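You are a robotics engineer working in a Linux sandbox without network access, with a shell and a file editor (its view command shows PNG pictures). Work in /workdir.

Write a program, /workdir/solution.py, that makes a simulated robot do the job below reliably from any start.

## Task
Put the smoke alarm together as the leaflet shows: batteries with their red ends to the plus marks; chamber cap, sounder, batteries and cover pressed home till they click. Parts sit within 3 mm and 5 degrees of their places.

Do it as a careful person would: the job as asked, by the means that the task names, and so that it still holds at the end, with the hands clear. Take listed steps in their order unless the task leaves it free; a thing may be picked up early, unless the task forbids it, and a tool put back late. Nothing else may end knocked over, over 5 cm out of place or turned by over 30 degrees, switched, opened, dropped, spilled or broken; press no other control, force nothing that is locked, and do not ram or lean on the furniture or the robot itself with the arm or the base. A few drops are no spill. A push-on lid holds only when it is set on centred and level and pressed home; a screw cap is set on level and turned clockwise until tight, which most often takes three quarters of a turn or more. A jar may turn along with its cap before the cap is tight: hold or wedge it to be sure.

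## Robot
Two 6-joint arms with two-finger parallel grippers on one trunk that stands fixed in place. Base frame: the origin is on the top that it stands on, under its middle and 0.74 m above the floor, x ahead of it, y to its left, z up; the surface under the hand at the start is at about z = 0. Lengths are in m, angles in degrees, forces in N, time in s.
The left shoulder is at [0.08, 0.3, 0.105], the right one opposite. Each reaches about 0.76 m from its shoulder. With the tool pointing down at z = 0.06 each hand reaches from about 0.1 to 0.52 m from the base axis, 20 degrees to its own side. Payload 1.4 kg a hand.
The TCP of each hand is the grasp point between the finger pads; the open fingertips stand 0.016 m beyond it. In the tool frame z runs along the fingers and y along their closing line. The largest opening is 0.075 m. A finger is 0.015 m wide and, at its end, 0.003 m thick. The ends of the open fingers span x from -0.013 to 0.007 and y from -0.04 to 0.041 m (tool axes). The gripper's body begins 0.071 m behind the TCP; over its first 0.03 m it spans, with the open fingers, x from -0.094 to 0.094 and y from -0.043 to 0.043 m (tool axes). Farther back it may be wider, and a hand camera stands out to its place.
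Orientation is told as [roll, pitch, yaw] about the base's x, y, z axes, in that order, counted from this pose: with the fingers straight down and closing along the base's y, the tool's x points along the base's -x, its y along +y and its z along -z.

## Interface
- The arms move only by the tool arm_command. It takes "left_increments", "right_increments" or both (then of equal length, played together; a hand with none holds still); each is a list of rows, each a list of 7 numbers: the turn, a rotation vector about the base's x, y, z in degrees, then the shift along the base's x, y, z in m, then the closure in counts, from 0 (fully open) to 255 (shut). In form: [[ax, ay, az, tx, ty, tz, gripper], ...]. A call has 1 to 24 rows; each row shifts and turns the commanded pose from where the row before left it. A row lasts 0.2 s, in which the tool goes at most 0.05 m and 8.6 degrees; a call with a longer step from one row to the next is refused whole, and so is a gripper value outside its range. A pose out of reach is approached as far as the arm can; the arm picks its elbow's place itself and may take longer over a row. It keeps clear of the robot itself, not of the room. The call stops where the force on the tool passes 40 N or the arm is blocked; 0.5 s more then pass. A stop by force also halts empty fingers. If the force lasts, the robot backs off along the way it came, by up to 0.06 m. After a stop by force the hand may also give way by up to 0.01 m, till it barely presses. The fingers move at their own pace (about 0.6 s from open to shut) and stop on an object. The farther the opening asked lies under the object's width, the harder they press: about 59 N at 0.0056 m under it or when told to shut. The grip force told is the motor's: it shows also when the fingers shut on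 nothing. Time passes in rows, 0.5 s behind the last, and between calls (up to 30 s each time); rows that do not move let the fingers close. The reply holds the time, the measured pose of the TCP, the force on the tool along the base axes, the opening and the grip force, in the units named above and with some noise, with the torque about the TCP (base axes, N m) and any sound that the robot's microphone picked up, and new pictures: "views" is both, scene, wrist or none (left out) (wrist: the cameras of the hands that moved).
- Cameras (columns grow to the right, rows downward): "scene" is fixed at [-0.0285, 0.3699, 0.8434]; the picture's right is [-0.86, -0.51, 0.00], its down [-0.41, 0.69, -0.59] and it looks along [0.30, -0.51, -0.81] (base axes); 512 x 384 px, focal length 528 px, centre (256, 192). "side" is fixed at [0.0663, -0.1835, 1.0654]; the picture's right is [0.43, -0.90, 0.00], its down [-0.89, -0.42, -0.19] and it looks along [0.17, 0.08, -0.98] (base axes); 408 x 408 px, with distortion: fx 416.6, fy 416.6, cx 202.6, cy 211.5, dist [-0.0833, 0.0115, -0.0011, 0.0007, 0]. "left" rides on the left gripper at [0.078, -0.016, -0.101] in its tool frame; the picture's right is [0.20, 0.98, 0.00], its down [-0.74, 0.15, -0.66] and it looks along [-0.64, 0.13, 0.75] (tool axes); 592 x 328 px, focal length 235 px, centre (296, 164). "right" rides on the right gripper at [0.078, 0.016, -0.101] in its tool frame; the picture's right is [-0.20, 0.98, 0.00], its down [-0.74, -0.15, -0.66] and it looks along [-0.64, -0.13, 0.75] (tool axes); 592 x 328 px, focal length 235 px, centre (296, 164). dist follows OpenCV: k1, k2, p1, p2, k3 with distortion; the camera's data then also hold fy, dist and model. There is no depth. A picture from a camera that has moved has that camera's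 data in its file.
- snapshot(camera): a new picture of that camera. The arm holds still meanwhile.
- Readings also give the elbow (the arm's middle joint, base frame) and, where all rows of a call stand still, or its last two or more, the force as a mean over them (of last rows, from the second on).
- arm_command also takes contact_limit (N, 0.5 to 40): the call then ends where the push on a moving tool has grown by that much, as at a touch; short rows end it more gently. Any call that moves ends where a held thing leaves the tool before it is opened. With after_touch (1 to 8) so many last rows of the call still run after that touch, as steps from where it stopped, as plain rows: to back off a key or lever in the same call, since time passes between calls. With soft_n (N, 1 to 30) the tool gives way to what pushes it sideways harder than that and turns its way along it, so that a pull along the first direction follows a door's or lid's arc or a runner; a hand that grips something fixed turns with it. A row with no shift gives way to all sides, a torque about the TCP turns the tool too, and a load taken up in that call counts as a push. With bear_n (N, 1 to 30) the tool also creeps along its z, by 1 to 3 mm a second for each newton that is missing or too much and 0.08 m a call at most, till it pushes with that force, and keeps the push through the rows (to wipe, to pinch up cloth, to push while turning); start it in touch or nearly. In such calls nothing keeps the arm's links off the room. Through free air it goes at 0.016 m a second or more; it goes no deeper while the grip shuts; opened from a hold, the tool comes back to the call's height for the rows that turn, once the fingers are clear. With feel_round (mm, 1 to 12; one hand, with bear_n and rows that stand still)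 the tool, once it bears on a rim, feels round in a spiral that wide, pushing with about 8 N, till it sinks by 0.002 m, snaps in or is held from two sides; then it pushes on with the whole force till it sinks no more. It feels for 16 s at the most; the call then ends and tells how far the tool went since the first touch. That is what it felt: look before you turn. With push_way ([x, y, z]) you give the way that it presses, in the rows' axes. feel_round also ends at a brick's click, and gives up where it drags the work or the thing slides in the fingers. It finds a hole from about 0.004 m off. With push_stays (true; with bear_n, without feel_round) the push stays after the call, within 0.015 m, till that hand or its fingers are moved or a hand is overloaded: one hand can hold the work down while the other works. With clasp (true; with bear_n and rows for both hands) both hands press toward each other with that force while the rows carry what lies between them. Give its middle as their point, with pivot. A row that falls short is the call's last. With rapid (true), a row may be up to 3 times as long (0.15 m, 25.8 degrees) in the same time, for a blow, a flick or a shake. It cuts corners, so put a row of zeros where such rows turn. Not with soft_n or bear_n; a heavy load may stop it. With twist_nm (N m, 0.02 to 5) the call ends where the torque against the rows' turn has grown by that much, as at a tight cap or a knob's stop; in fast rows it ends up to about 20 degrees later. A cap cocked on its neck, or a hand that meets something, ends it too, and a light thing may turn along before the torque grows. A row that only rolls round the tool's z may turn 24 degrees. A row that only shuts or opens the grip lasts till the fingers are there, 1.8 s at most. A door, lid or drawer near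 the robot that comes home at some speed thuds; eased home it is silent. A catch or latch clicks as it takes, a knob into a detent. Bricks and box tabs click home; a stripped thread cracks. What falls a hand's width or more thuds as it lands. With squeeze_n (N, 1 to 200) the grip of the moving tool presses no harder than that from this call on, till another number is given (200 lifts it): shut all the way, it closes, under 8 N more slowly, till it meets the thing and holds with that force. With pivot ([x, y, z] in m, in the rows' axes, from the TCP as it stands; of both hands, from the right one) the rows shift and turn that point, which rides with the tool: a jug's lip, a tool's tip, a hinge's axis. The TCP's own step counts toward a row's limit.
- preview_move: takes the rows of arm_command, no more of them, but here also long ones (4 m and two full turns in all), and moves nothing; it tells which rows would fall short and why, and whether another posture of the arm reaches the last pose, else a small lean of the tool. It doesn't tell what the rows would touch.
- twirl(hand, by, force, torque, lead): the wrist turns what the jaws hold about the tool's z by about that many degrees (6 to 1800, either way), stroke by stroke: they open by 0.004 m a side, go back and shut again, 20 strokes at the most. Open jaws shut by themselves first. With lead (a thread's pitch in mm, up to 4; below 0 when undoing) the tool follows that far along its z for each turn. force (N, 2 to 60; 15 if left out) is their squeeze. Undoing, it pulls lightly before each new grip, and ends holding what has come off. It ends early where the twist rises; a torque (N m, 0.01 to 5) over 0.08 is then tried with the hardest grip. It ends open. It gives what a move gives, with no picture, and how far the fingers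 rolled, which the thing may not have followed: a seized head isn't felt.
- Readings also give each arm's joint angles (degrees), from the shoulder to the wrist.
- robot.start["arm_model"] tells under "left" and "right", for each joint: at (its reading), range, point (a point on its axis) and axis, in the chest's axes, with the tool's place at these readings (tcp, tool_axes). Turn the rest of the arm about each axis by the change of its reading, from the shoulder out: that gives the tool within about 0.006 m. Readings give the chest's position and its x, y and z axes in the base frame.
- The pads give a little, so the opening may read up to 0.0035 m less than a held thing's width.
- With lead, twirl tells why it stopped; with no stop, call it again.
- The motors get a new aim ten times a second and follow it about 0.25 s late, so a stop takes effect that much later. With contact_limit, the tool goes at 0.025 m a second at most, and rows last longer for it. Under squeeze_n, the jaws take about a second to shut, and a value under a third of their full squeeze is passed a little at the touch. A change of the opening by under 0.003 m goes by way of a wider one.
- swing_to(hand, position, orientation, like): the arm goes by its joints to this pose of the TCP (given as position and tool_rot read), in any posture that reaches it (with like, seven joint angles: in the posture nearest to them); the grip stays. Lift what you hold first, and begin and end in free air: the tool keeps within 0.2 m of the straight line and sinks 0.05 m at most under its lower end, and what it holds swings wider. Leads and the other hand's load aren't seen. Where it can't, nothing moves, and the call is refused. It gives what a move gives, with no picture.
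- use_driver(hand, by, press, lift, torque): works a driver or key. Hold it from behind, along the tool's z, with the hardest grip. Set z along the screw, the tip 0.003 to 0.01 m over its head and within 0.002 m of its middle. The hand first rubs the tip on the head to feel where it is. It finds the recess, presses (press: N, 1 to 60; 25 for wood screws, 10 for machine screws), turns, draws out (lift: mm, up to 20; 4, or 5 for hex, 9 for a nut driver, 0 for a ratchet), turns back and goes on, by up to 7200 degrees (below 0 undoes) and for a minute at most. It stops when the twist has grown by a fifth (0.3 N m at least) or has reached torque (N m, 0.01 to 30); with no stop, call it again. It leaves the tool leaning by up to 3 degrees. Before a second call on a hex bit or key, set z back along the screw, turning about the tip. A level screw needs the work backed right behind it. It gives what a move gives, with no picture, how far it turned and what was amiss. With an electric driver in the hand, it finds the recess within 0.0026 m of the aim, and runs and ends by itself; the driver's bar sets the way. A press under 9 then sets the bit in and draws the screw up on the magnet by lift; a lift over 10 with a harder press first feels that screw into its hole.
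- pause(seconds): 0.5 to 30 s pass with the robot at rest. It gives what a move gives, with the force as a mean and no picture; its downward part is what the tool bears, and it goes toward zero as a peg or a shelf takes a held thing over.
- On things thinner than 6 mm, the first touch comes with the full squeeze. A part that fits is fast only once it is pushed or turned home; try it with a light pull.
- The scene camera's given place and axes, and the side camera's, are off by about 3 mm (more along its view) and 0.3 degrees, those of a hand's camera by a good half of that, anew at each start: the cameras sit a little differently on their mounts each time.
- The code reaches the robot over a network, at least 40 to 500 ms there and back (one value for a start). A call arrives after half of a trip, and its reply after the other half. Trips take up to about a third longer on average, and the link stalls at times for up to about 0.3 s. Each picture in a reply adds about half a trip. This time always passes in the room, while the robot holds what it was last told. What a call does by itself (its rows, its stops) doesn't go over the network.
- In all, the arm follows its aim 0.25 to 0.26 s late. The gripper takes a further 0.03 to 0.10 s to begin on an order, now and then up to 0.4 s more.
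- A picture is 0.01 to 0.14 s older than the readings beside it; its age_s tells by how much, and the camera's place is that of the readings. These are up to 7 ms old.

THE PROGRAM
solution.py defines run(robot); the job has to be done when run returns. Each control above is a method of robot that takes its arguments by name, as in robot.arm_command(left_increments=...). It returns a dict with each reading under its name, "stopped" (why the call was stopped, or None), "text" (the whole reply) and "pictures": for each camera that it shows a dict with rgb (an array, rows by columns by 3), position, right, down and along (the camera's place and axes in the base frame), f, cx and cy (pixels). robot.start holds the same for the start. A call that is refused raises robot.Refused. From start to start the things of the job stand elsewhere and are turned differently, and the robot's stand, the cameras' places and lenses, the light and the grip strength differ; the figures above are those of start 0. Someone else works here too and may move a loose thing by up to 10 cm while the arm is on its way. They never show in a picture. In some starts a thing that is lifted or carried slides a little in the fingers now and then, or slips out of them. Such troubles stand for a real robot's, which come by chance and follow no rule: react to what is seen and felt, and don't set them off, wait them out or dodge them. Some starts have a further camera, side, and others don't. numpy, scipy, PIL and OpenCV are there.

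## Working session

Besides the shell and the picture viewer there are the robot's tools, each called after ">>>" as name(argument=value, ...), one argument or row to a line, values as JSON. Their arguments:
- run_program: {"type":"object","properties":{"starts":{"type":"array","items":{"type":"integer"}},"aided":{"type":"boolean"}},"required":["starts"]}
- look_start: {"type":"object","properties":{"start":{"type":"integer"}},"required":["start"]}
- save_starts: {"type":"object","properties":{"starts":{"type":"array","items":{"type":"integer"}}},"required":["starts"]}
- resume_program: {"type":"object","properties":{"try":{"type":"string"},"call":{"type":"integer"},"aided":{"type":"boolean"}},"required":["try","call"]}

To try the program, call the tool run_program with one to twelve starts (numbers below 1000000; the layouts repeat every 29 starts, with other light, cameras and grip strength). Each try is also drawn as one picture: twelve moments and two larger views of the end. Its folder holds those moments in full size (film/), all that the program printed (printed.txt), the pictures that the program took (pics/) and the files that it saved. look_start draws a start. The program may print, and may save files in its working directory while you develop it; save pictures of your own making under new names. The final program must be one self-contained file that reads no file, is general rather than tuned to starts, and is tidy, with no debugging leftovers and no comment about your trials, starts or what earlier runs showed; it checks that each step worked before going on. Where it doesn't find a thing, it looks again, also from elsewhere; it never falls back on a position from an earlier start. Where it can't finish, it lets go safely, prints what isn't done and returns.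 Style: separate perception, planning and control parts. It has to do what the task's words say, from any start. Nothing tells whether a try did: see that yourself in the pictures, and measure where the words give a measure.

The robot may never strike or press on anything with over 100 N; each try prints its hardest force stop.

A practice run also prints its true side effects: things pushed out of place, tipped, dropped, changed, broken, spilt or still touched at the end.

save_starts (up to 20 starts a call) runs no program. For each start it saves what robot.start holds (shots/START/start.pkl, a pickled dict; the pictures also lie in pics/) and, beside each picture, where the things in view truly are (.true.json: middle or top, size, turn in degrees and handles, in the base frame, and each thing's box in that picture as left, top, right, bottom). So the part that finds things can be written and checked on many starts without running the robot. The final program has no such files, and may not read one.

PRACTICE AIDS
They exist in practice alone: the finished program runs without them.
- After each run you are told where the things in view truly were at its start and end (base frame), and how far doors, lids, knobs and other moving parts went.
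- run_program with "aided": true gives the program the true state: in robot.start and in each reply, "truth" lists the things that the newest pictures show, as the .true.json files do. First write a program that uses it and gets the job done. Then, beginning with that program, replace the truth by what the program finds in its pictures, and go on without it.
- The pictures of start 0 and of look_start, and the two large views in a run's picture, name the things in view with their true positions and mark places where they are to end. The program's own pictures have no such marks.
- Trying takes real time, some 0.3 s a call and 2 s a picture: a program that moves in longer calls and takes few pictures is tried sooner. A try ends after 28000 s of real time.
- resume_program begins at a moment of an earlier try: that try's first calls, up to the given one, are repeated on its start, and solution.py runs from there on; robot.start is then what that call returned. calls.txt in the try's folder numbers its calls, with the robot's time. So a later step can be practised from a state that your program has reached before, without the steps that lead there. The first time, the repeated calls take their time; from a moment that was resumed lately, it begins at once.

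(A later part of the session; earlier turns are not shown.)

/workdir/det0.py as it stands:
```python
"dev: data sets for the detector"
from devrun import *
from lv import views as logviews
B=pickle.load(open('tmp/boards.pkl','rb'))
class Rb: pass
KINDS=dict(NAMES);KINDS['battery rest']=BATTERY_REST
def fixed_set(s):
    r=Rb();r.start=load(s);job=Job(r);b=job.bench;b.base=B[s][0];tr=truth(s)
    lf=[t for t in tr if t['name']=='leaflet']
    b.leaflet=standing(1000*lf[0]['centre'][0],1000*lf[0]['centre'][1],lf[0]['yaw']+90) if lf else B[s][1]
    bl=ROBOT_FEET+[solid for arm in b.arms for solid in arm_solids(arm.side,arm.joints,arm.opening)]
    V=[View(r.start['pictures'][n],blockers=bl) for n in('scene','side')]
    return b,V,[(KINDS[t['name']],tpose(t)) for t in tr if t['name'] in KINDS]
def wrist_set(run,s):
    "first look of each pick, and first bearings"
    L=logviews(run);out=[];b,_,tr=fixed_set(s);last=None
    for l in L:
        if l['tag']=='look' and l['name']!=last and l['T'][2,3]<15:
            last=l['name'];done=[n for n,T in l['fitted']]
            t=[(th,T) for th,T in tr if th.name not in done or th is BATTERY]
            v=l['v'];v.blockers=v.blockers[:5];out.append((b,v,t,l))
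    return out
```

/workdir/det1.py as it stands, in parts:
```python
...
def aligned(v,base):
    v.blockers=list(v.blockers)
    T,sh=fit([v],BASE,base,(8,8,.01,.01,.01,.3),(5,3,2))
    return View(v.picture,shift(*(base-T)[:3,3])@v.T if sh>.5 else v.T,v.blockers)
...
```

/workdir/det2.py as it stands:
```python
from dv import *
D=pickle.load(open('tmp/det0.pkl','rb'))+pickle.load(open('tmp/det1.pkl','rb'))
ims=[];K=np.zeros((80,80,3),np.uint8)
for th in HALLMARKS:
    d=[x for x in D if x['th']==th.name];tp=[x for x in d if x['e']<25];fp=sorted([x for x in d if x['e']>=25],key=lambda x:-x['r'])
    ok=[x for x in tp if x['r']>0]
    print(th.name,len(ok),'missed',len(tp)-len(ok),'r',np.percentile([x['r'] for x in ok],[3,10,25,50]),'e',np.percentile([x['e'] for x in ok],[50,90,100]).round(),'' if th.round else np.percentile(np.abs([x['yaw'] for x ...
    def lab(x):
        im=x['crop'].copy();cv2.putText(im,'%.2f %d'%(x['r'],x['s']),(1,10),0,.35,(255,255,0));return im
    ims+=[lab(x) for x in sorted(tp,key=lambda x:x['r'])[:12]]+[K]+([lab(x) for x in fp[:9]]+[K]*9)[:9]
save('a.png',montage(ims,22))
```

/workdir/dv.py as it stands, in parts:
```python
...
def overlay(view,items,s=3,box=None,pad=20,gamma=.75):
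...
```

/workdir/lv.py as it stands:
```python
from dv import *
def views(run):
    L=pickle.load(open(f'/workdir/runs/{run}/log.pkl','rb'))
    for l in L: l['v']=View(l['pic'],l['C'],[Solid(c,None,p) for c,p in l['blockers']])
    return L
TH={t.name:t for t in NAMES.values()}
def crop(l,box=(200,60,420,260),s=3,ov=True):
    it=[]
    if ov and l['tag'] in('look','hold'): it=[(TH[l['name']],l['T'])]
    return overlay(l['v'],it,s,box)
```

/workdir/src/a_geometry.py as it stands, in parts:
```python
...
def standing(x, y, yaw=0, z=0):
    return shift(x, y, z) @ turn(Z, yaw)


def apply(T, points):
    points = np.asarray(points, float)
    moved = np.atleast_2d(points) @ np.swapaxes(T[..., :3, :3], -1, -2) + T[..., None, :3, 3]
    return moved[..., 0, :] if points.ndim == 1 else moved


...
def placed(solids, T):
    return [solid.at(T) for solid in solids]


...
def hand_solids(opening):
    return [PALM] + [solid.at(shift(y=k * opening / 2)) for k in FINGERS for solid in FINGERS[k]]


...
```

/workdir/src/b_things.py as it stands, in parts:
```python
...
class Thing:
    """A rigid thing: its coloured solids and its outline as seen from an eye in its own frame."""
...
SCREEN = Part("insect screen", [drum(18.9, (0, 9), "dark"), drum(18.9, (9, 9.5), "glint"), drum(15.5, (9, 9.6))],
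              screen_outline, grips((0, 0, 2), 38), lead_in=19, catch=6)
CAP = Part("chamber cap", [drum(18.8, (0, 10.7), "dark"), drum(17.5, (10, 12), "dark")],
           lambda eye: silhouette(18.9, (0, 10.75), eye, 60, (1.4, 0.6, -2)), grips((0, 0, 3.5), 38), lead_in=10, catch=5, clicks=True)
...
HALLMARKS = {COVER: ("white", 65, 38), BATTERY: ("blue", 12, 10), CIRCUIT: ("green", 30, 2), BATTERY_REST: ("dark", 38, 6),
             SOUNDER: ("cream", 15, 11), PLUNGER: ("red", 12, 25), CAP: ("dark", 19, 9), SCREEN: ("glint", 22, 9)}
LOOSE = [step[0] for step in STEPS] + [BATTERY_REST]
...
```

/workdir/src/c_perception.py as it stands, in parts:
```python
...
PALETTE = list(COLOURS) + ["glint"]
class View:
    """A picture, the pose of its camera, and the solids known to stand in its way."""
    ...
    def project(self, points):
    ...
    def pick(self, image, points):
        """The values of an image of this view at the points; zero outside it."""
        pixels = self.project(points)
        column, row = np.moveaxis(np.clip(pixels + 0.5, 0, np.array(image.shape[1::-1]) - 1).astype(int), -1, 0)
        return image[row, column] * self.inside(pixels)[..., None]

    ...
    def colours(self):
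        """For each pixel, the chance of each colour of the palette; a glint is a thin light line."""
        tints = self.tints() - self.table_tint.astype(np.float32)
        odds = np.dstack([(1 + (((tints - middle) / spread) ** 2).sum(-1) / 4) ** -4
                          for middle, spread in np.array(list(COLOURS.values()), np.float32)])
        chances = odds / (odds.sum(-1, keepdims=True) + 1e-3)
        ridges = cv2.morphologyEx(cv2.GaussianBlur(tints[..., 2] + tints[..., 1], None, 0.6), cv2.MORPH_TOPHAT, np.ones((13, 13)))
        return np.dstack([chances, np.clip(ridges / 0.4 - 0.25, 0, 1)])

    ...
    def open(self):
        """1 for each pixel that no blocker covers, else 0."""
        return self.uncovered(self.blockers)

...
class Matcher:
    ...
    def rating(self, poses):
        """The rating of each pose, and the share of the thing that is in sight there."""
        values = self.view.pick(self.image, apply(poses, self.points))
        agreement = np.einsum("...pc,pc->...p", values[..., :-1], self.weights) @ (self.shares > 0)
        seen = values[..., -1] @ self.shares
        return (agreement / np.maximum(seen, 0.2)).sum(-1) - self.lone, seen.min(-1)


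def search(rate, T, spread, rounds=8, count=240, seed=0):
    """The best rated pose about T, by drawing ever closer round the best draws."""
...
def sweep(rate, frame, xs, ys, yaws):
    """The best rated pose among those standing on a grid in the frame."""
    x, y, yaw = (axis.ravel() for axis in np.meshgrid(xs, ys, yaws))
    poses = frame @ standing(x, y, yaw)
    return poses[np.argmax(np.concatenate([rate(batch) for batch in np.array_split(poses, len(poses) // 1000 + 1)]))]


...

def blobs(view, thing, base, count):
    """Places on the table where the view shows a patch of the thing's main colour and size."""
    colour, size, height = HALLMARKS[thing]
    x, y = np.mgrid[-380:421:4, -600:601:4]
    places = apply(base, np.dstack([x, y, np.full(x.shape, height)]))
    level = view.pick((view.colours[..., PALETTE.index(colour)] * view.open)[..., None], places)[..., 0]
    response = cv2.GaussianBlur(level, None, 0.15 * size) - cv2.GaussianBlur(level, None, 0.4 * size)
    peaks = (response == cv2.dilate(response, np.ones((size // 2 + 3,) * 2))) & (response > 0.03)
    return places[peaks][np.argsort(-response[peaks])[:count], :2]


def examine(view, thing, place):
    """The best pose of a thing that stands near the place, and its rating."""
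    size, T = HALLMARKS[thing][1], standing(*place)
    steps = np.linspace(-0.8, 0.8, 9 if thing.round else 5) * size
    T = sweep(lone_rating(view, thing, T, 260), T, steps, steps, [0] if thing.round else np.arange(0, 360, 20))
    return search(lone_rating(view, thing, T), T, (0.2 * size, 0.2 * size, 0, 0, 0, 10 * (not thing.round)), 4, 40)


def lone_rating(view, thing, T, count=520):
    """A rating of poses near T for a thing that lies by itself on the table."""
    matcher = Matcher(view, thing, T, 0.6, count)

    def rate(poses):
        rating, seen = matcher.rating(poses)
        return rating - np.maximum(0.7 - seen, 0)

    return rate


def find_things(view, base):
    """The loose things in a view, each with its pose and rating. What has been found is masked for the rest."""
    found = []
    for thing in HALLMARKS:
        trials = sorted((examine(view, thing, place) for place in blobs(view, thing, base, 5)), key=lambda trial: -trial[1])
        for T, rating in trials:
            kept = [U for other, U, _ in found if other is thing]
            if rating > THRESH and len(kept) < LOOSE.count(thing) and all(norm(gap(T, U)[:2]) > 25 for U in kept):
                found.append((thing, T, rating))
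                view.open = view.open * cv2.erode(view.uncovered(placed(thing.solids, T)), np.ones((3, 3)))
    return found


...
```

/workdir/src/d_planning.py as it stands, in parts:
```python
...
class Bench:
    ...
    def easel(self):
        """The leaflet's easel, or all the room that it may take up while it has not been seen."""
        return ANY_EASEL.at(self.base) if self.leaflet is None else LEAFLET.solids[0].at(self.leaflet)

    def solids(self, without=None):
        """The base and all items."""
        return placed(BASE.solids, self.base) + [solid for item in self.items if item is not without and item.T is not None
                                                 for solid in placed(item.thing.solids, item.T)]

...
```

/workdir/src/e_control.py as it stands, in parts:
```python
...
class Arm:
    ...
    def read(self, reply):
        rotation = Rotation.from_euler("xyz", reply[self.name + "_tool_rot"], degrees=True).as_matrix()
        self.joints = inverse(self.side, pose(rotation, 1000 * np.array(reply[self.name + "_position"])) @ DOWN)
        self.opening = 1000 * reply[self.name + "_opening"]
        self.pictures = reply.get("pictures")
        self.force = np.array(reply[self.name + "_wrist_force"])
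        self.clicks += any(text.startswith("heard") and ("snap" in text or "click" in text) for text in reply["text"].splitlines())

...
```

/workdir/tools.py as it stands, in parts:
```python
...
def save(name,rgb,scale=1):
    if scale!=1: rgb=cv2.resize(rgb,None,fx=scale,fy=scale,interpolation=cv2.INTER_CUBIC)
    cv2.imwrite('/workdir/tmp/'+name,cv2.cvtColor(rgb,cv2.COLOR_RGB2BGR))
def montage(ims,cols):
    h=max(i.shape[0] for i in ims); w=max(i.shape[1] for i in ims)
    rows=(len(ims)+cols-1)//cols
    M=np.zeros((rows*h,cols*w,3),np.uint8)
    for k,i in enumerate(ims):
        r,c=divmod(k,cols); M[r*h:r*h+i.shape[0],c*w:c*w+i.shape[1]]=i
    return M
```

View /workdir/tmp/a.png

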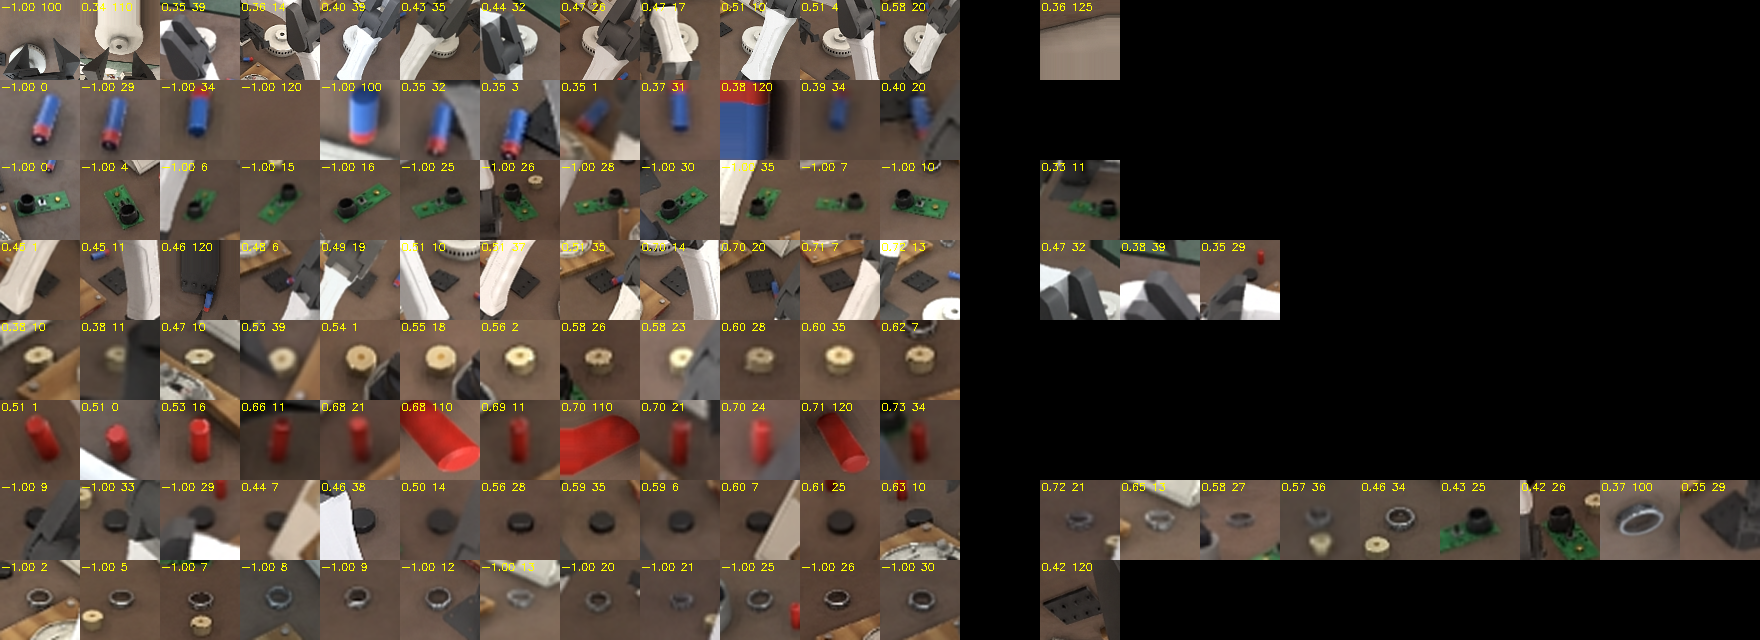

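```bash
cd /workdir; python3 - <<'E'
p='src/c_perception.py';s=open(p).read()
a=s.index("def blobs(");b=s.index("def lone_rating")
s=s[:a]+'''def blobs(view, thing, base, count):
    """Places where the view shows a patch of the thing's main colour and size amid bare table."""
    colour, size, height = HALLMARKS[thing]
    x, y = np.mgrid[-380:421:4, -600:601:4]
    places = apply(base, np.dstack([x, y, np.full(x.shape, height)]))
    levels = view.pick(np.dstack([view.colours[..., PALETTE.index(colour)], 1 - view.colours[..., 0]]) * view.open[..., None], places)
    inner, outer = (cv2.GaussianBlur(levels, None, width * size) for width in (0.15, 0.45))
    response = (inner[..., 0] - outer[..., 0]) * (1 - outer[..., 1]) ** 2
    peaks = (response == cv2.dilate(response, np.ones((size // 2 + 3,) * 2))) & (response > 0.02)
    return places[peaks][np.argsort(-response[peaks])[:count], :2]


def examine(view, thing, place):
    """The best pose of a thing that stands near the place, and its rating."""
    size, trials = HALLMARKS[thing][1], []
    steps = np.linspace(-0.8, 0.8, 9 if thing.round else 7) * size
    for yaw in [0] if thing.round else range(0, 360, 60):
        rate = lone_rating(view, thing, standing(*place, yaw), 200)
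        T = sweep(rate, standing(*place, yaw), steps, steps, [0] if thing.round else (-20, 0, 20))
        trials.append((rate(T), T))
    T = max(trials, key=lambda trial: trial[0])[1]
    return search(lone_rating(view, thing, T), T, (0.2 * size, 0.2 * size, 0, 0, 0, 10 * (not thing.round)), 4, 40)


'''+s[b:]
open(p,'w').write(s)
p='src/b_things.py';s=open(p).read()
s=s.replace('CAP: ("dark", 19, 9), SCREEN: ("glint", 22, 9)}','SCREEN: ("glint", 22, 9), CAP: ("dark", 19, 9)}')
open(p,'w').write(s)
E
export OMP_NUM_THREADS=1; python3 det1.py 0 & python3 det1.py 1; wait; rm -f tmp/a.png; python3 det2.py
```

```text
95.94732451438904
104.71099305152893
cover 66 missed 1 r [0.4  0.48 0.66 0.85] e [ 5. 10. 18.]  fp [0.38]
battery 146 missed 4 r [0.45 0.59 0.73 0.77] e [ 4. 10. 24.] [  2.   7.  17. 179.] fp []
circuit board 74 missed 0 r [0.4  0.56 0.66 0.71] e [ 5.  9. 16.] [ 1.  3.  6. 14.] fp []
battery rest 72 missed 0 r [0.49 0.55 0.74 0.79] e [ 4. 10. 18.] [  2.  92.  96. 173.] fp [0.46 0.41 0.38 0.38]
sounder 78 missed 0 r [0.5  0.58 0.68 0.74] e [ 4.  9. 17.]  fp []
plunger 79 missed 0 r [0.54 0.69 0.74 0.78] e [ 6. 13. 22.]  fp []
insect screen 47 missed 24 r [0.47 0.5  0.56 0.62] e [ 4.  9. 17.]  fp [0.48 0.44 0.42 0.4  0.36]
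chamber cap 63 missed 7 r [0.5  0.59 0.66 0.73] e [ 4.  8. 15.]  fp [0.72 0.58 0.56 0.47 0.41 0.41 0.41 0.4  0.4  0.35 0.34]
```

View /workdir/tmp/a.png

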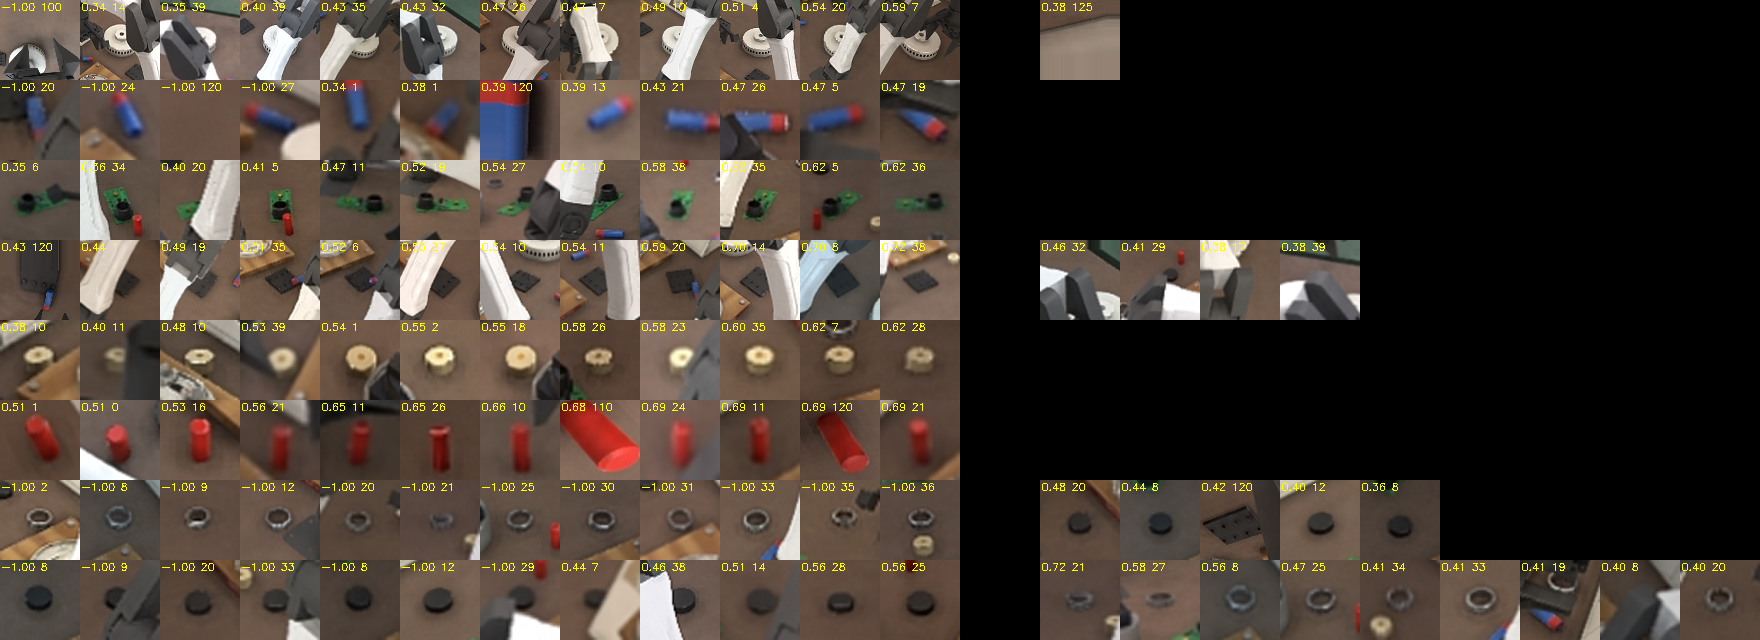

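```bash
cd /workdir; cat > t7.py <<'E'
from det1 import *
ims=[]
for s in (2,9,12,20,25,30):
    b,V,tr=fixed_set(s)
    for v in V:
        v=aligned(v,b.base);v.blockers=v.blockers+placed(BASE.solids[:2],b.base)+[b.easel()]
        U=[T for t,T in tr if t is SCREEN][0]
        P=blobs(v,SCREEN,b.base,30);d=norm(P-U[:2,3],axis=1)
        print(s,d[:12].round(),'%.2f'%examine(v,SCREEN,U[:2,3])[1], '%.2f'%examine(v,SCREEN,P[d.argmin()])[1])
        px=tuple(map(float,v.project(U[:3,3])))
        f=lambda im:cv2.resize(cv2.getRectSubPix(im,(70,70),px),None,fx=3,fy=3,interpolation=cv2.INTER_NEAREST)
        ims+=[f(v.picture['rgb']),f((255*v.colours[...,[-1,4,0]]*(.3+.7*v.open[...,None])).astype(np.uint8))]
save('a.png',montage(ims,8))
E
rm -f tmp/a.png; python3 t7.py
```

```text
2 [216. 607. 252. 268. 294. 456. 464. 431. 453.  56. 370.  11.] 0.49 0.55
2 [252. 268.   8. 203. 328. 103. 560. 340. 125. 181. 215. 855.] 0.52 0.51
9 [371. 380. 416. 340. 257. 322. 319. 450. 442. 242. 521. 482.] 0.47 0.48
9 [260. 454. 718. 455. 230. 419. 140. 886. 278. 824. 661. 751.] -0.14 0.43
12 [301. 590. 341. 612. 202. 624. 604. 684. 122.  13. 232. 169.] 0.54 0.55
12 [267. 303. 259. 121. 746. 351. 523. 776.] -0.08 -0.09
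20 [526. 416. 317. 380. 147. 513. 545. 229. 438. 319. 606.  20.] 0.65 0.65
20 [113.  54. 522. 320. 180. 387. 326. 615. 453. 329. 206. 301.] 0.53 0.52
25 [221. 395. 551. 418. 396. 534. 516. 659. 590.  12. 732. 427.] 0.54 0.54
25 [ 15. 391. 416. 705. 548. 532. 447. 494. 349. 415. 449. 403.] 0.03 0.01
30 [325. 528. 561. 426. 439. 422. 533.  15. 309. 363. 405. 415.] 0.57 0.57
30 [323. 528. 380. 181. 866. 328. 434. 817. 367.  17. 797. 279.] 0.55 0.54
```

View /workdir/tmp/a.png

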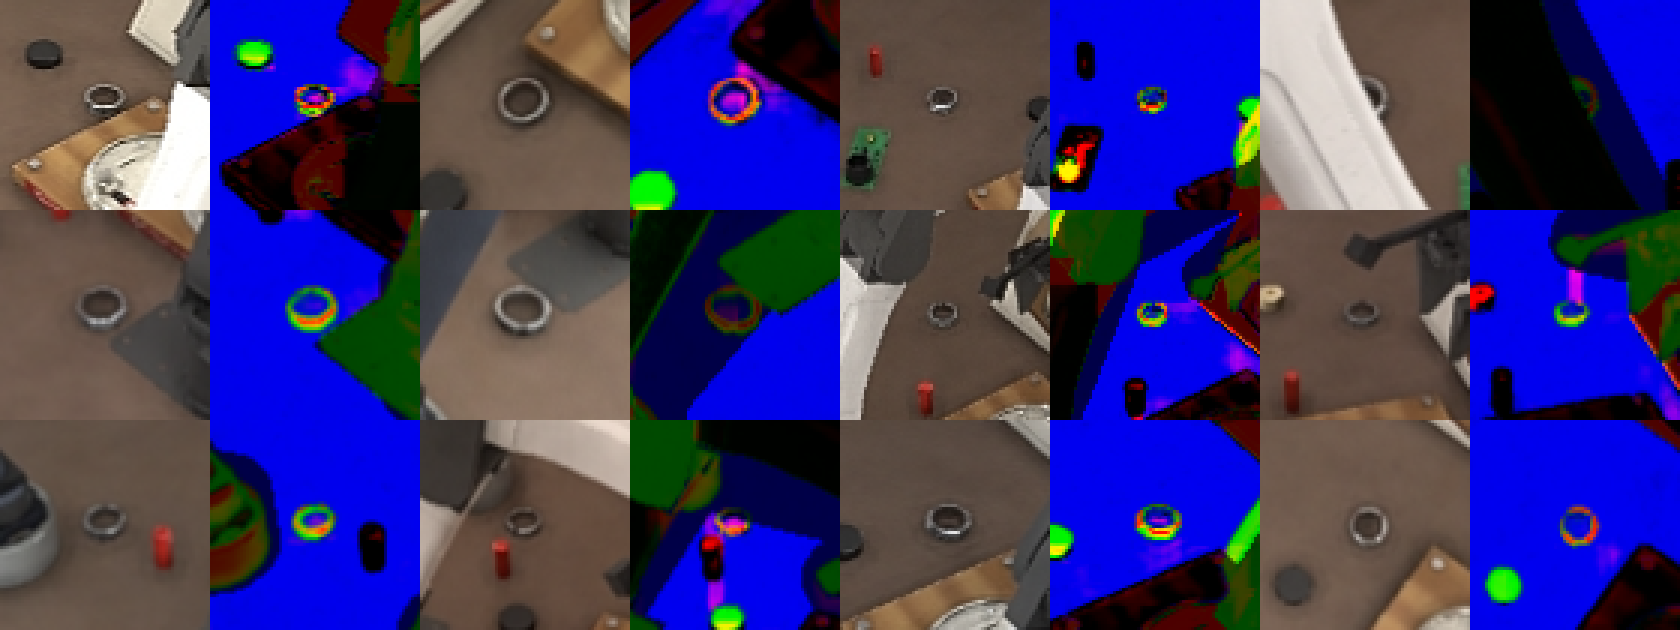

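```bash
cd /workdir; python3 - <<'E'
p='src/c_perception.py';s=open(p).read()
s=s.replace("np.clip(ridges / 0.4 - 0.25, 0, 1)])","np.clip(ridges / 0.3 - 0.3, 0, 1) * (1 - chances[..., 0])])")
s=s.replace("blobs(view, thing, base, 5)","blobs(view, thing, base, 10 if thing is SCREEN else 4)")
open(p,'w').write(s)
p='src/b_things.py';s=open(p).read()
s=s.replace('SCREEN: ("glint", 22, 9)','SCREEN: ("glint", 26, 9)')
open(p,'w').write(s)
E
export OMP_NUM_THREADS=1; python3 det1.py 0 & python3 det1.py 1; wait; rm -f tmp/a.png; python3 det2.py
```

```text
76.74082541465759
86.10992336273193
cover 66 missed 1 r [0.4  0.48 0.66 0.85] e [ 5. 10. 18.]  fp [0.38]
battery 146 missed 4 r [0.45 0.59 0.73 0.77] e [ 4. 10. 24.] [  2.   7.  17. 179.] fp []
circuit board 74 missed 0 r [0.4  0.56 0.66 0.71] e [ 5.  9. 16.] [ 1.  3.  6. 14.] fp []
battery rest 72 missed 0 r [0.49 0.55 0.74 0.79] e [ 4. 10. 18.] [  2.  92.  96. 173.] fp [0.46 0.41 0.38 0.38]
sounder 78 missed 0 r [0.5  0.58 0.68 0.74] e [ 4.  9. 17.]  fp []
plunger 79 missed 0 r [0.54 0.69 0.74 0.78] e [ 6. 13. 22.]  fp []
insect screen 70 missed 3 r [0.49 0.5  0.55 0.63] e [ 5.  9. 17.]  fp [0.47 0.45 0.43 0.43 0.42 0.39]
chamber cap 63 missed 7 r [0.5  0.62 0.67 0.73] e [ 5.  8. 15.]  fp [0.58 0.41 0.35 0.34]
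```

View /workdir/tmp/a.png

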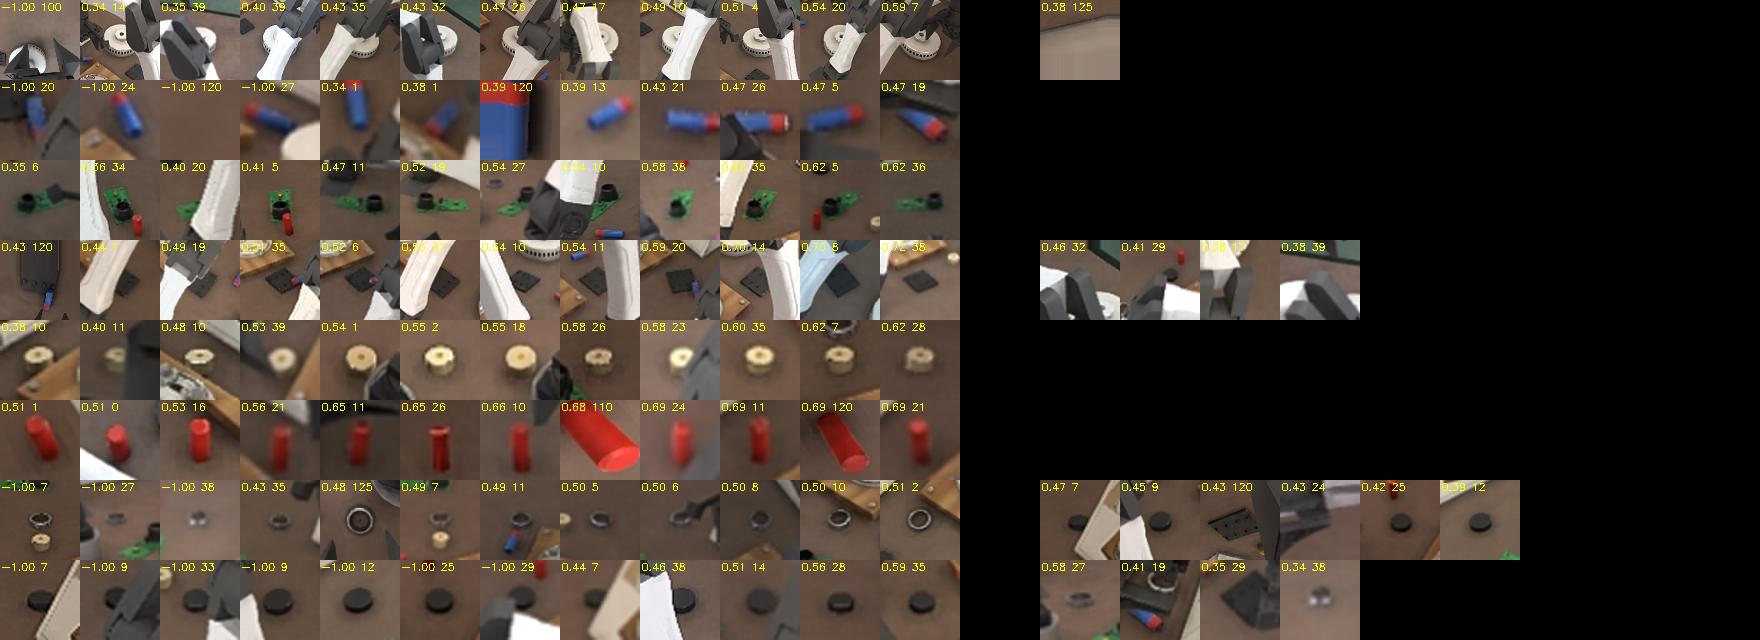

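```bash
cd /workdir; cat > t7.py <<'E'
from lv import *
ims=[]
def plain(th):
    def o(eye):
        e=th.outline(eye).copy();e[:,9:]=0;return e
    return Thing('p',th.solids,o)
for run in ('018_start0','018_start10','018_start20','018_start25'):
  for l in views(run):
    if l['name'] in('insect screen','chamber cap') and (l['tag']=='hold' or l['tag']=='look' and l['T'][2,3]>20):
        th=TH[l['name']];T0=l['guess'];v=l['v']
        if l['tag']=='hold': v=View(l['pic'],l['mount'],hand_solids(l['opening']))
        sp=(2,2,2,1,1,1) if l['tag']=='look' else (1.5,1.5,.5,.3,1,.01)
        r=[fit([v],t,T0,sp) for t in(th,plain(th))]
        print(run,l['n'],l['tag'],l['name'][:6],*['%s %.2f'%(gap(T0,T)[:5].round(1),s) for T,s in r],sep='  ')
        if run in('018_start10','018_start20'): ims.append(overlay(v,[(plain(th),r[1][0])],3,(230,40,380,190)))
save('a.png',montage(ims,6)[:1800])
E
rm -f tmp/a.png; python3 t7.py
```

```text
018_start0  49  hold  insect  [-0.6  0.3 -0.4  0.   0.1] 0.92  [-0.7  0.3 -0.4  0.  -0. ] 0.79
018_start0  51  hold  insect  [ 0.6  0.4 -0.3 -0.1  0.7] 0.40  [ 0.7  0.2 -0.8  0.   0.7] 0.77
018_start0  53  hold  insect  [ 0.5  0.2 -0.4 -0.1  1. ] 0.41  [ 0.5  0.3 -0.6 -0.   0.9] 0.63
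018_start0  62  hold  insect  [0.6 0.4 0.1 0.  0.1] 0.18  [ 0.8 -0.2 -0.4  0.  -0.3] 0.43
018_start0  65  look  insect  [-0.9  0.1  1.5 -0.2  0.9] 0.40  [-1.  -0.2  2.5 -0.6 -0.4] 0.42
018_start0  81  hold  chambe  [ 0.1 -2.   0.2 -0.   0.4] 0.77  [ 0.1 -2.   0.2 -0.   0.4] 0.83
018_start0  83  hold  chambe  [ 0.   0.   0.2 -0.  -0. ] 0.53  [ 0.   0.1  0.2 -0.   0.1] 0.90
018_start0  85  hold  chambe  [ 0.  -0.   0.2 -0.  -0.1] 0.59  [ 0.   0.1  0.2 -0.   0.1] 0.73
018_start0  95  hold  chambe  [ 0.1 -0.1  0.1 -0.  -0.2] 0.80  [-0.1  0.   0.3 -0.   0. ] 0.92
018_start0  101  hold  chambe  [-0.5 -0.1  0.4 -0.   0.4] 0.79  [-0.5 -0.1  0.3 -0.   0.8] 0.83
018_start0  104  look  chambe  [ 0.6 -0.   0.5 -0.4 -0.3] 0.73  [ 0.6  0.1  0.2 -0.1  0.3] 0.86
018_start10  51  hold  insect  [ 0.4  0.5 -0.2 -0.   0. ] 0.94  [ 0.5  0.5 -0.3  0.   0.1] 0.90
018_start10  53  hold  insect  [ 0.3 -0.1 -0.2  0.   0.5] 0.51  [ 0.5 -0.  -0.6 -0.   0.6] 0.93
018_start10  55  hold  insect  [ 0.3 -0.  -0.3  0.   0.6] 0.58  [ 0.4 -0.1 -0.5  0.   0.6] 0.91
018_start10  65  hold  insect  [ 0.  -0.5  0.1  0.   0.2] 0.33  [ 0.3 -0.1 -0.4 -0.   0. ] 0.57
018_start10  68  look  insect  [-0.7 -0.2  2.7  0.1 -0.3] 0.45  [-0.5 -0.3  2.2 -0.1 -0.2] 0.50
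018_start10  79  hold  chambe  [ 1.  -0.  -0.1  0.  -0.1] 0.90  [ 0.8  0.1  0.2  0.  -0.1] 0.79
018_start10  81  hold  chambe  [-0.2 -0.2  0.3 -0.   0.1] 0.50  [-0.1  0.2  0.2 -0.   0.4] 0.90
018_start10  83  hold  chambe  [-0.3  0.4  0.2 -0.   0.3] 0.48  [-0.   0.1  0.1 -0.1  0. ] 0.77
018_start10  93  hold  chambe  [ 0.5 -0.6 -0.1 -0.  -0.2] 0.52  [-0.1  0.2  0.1  0.   0.6] 0.92
018_start10  98  hold  chambe  [-0.7 -0.6  0.2 -0.   0.4] 0.44  [-0.2  0.2  0.2  0.   0.9] 0.92
018_start10  101  look  chambe  [ 0.3 -0.3 -0.3  0.5 -0.2] 0.45  [ 0.1 -0.3  0.1  0.3  0.5] 0.83
018_start20  54  hold  insect  [-0.3  0.3 -0.7  0.  -1. ] 0.95  [-0.1  0.4 -0.9 -0.1 -1. ] 0.86
018_start20  57  hold  insect  [ 0.2 -0.1 -0.1  0.1  0.5] 0.52  [ 0.6  0.  -0.8 -0.1  0.5] 0.90
018_start20  59  hold  insect  [ 0.3  0.1 -0.2 -0.   0.6] 0.56  [ 0.6  0.1 -0.8 -0.1  0.5] 0.99
018_start20  71  hold  insect  [ 0.2 -0.2 -0.1  0.   0.3] 0.40  [ 0.4  0.  -0.2  0.   0.7] 0.51
018_start20  74  look  insect  [ 1.3 -0.8  4.1 -0.2  0.1] 0.51  [ 2.7 -1.8  1.9  0.1  0.3] 0.72
018_start20  86  hold  chambe  [-0.2 -0.   0.1  0.   0.1] 0.94  [-0.   0.1  0.2 -0.   0.5] 0.80
018_start20  88  hold  chambe  [-0.4  0.3  0.2  0.   0.2] 0.48  [-0.   0.1  0.1 -0.   0. ] 0.92
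018_start20  90  hold  chambe  [-0.1 -0.1  0.1  0.  -0.1] 0.31  [0.1 0.1 0.  0.  0.1] 0.88
018_start20  100  hold  chambe  [ 1.1 -0.7 -0.3 -0.  -0.8] 0.40  [ 0.5 -0.  -0.3 -0.  -0.5] 0.88
018_start20  105  hold  chambe  [ 0.7 -0.4 -0.3 -0.  -0.6] 0.48  [0.  0.1 0.1 0.  0.4] 0.94
018_start20  108  look  chambe  [-0.9 -0.1  1.2 -0.2 -0.2] 0.48  [ 0.3 -0.1 -0.2  0.6  0.4] 0.88
018_start25  85  hold  insect  [-0.3  1.5 -0.4 -0.1  0.7] 0.97  [-0.2  1.4 -0.5 -0.   0.6] 0.92
018_start25  87  hold  insect  [ 0.4  0.  -0.2 -0.   1.1] 0.57  [ 0.4  0.1 -0.4 -0.   1.1] 0.78
018_start25  89  hold  insect  [ 0.4  0.1 -0.4 -0.   1. ] 0.59  [ 0.4  0.1 -0.4 -0.   0.8] 0.79
018_start25  100  hold  insect  [ 0.2  0.1  0.  -0.   0.6] 0.38  [ 0.3  0.1 -0.5  0.  -0.2] 0.49
018_start25  103  look  insect  [-0.7 -0.5  0.5 -1.  -0.7] 0.31  [-0.6 -1.   0.6 -1.  -0.6] 0.37
```

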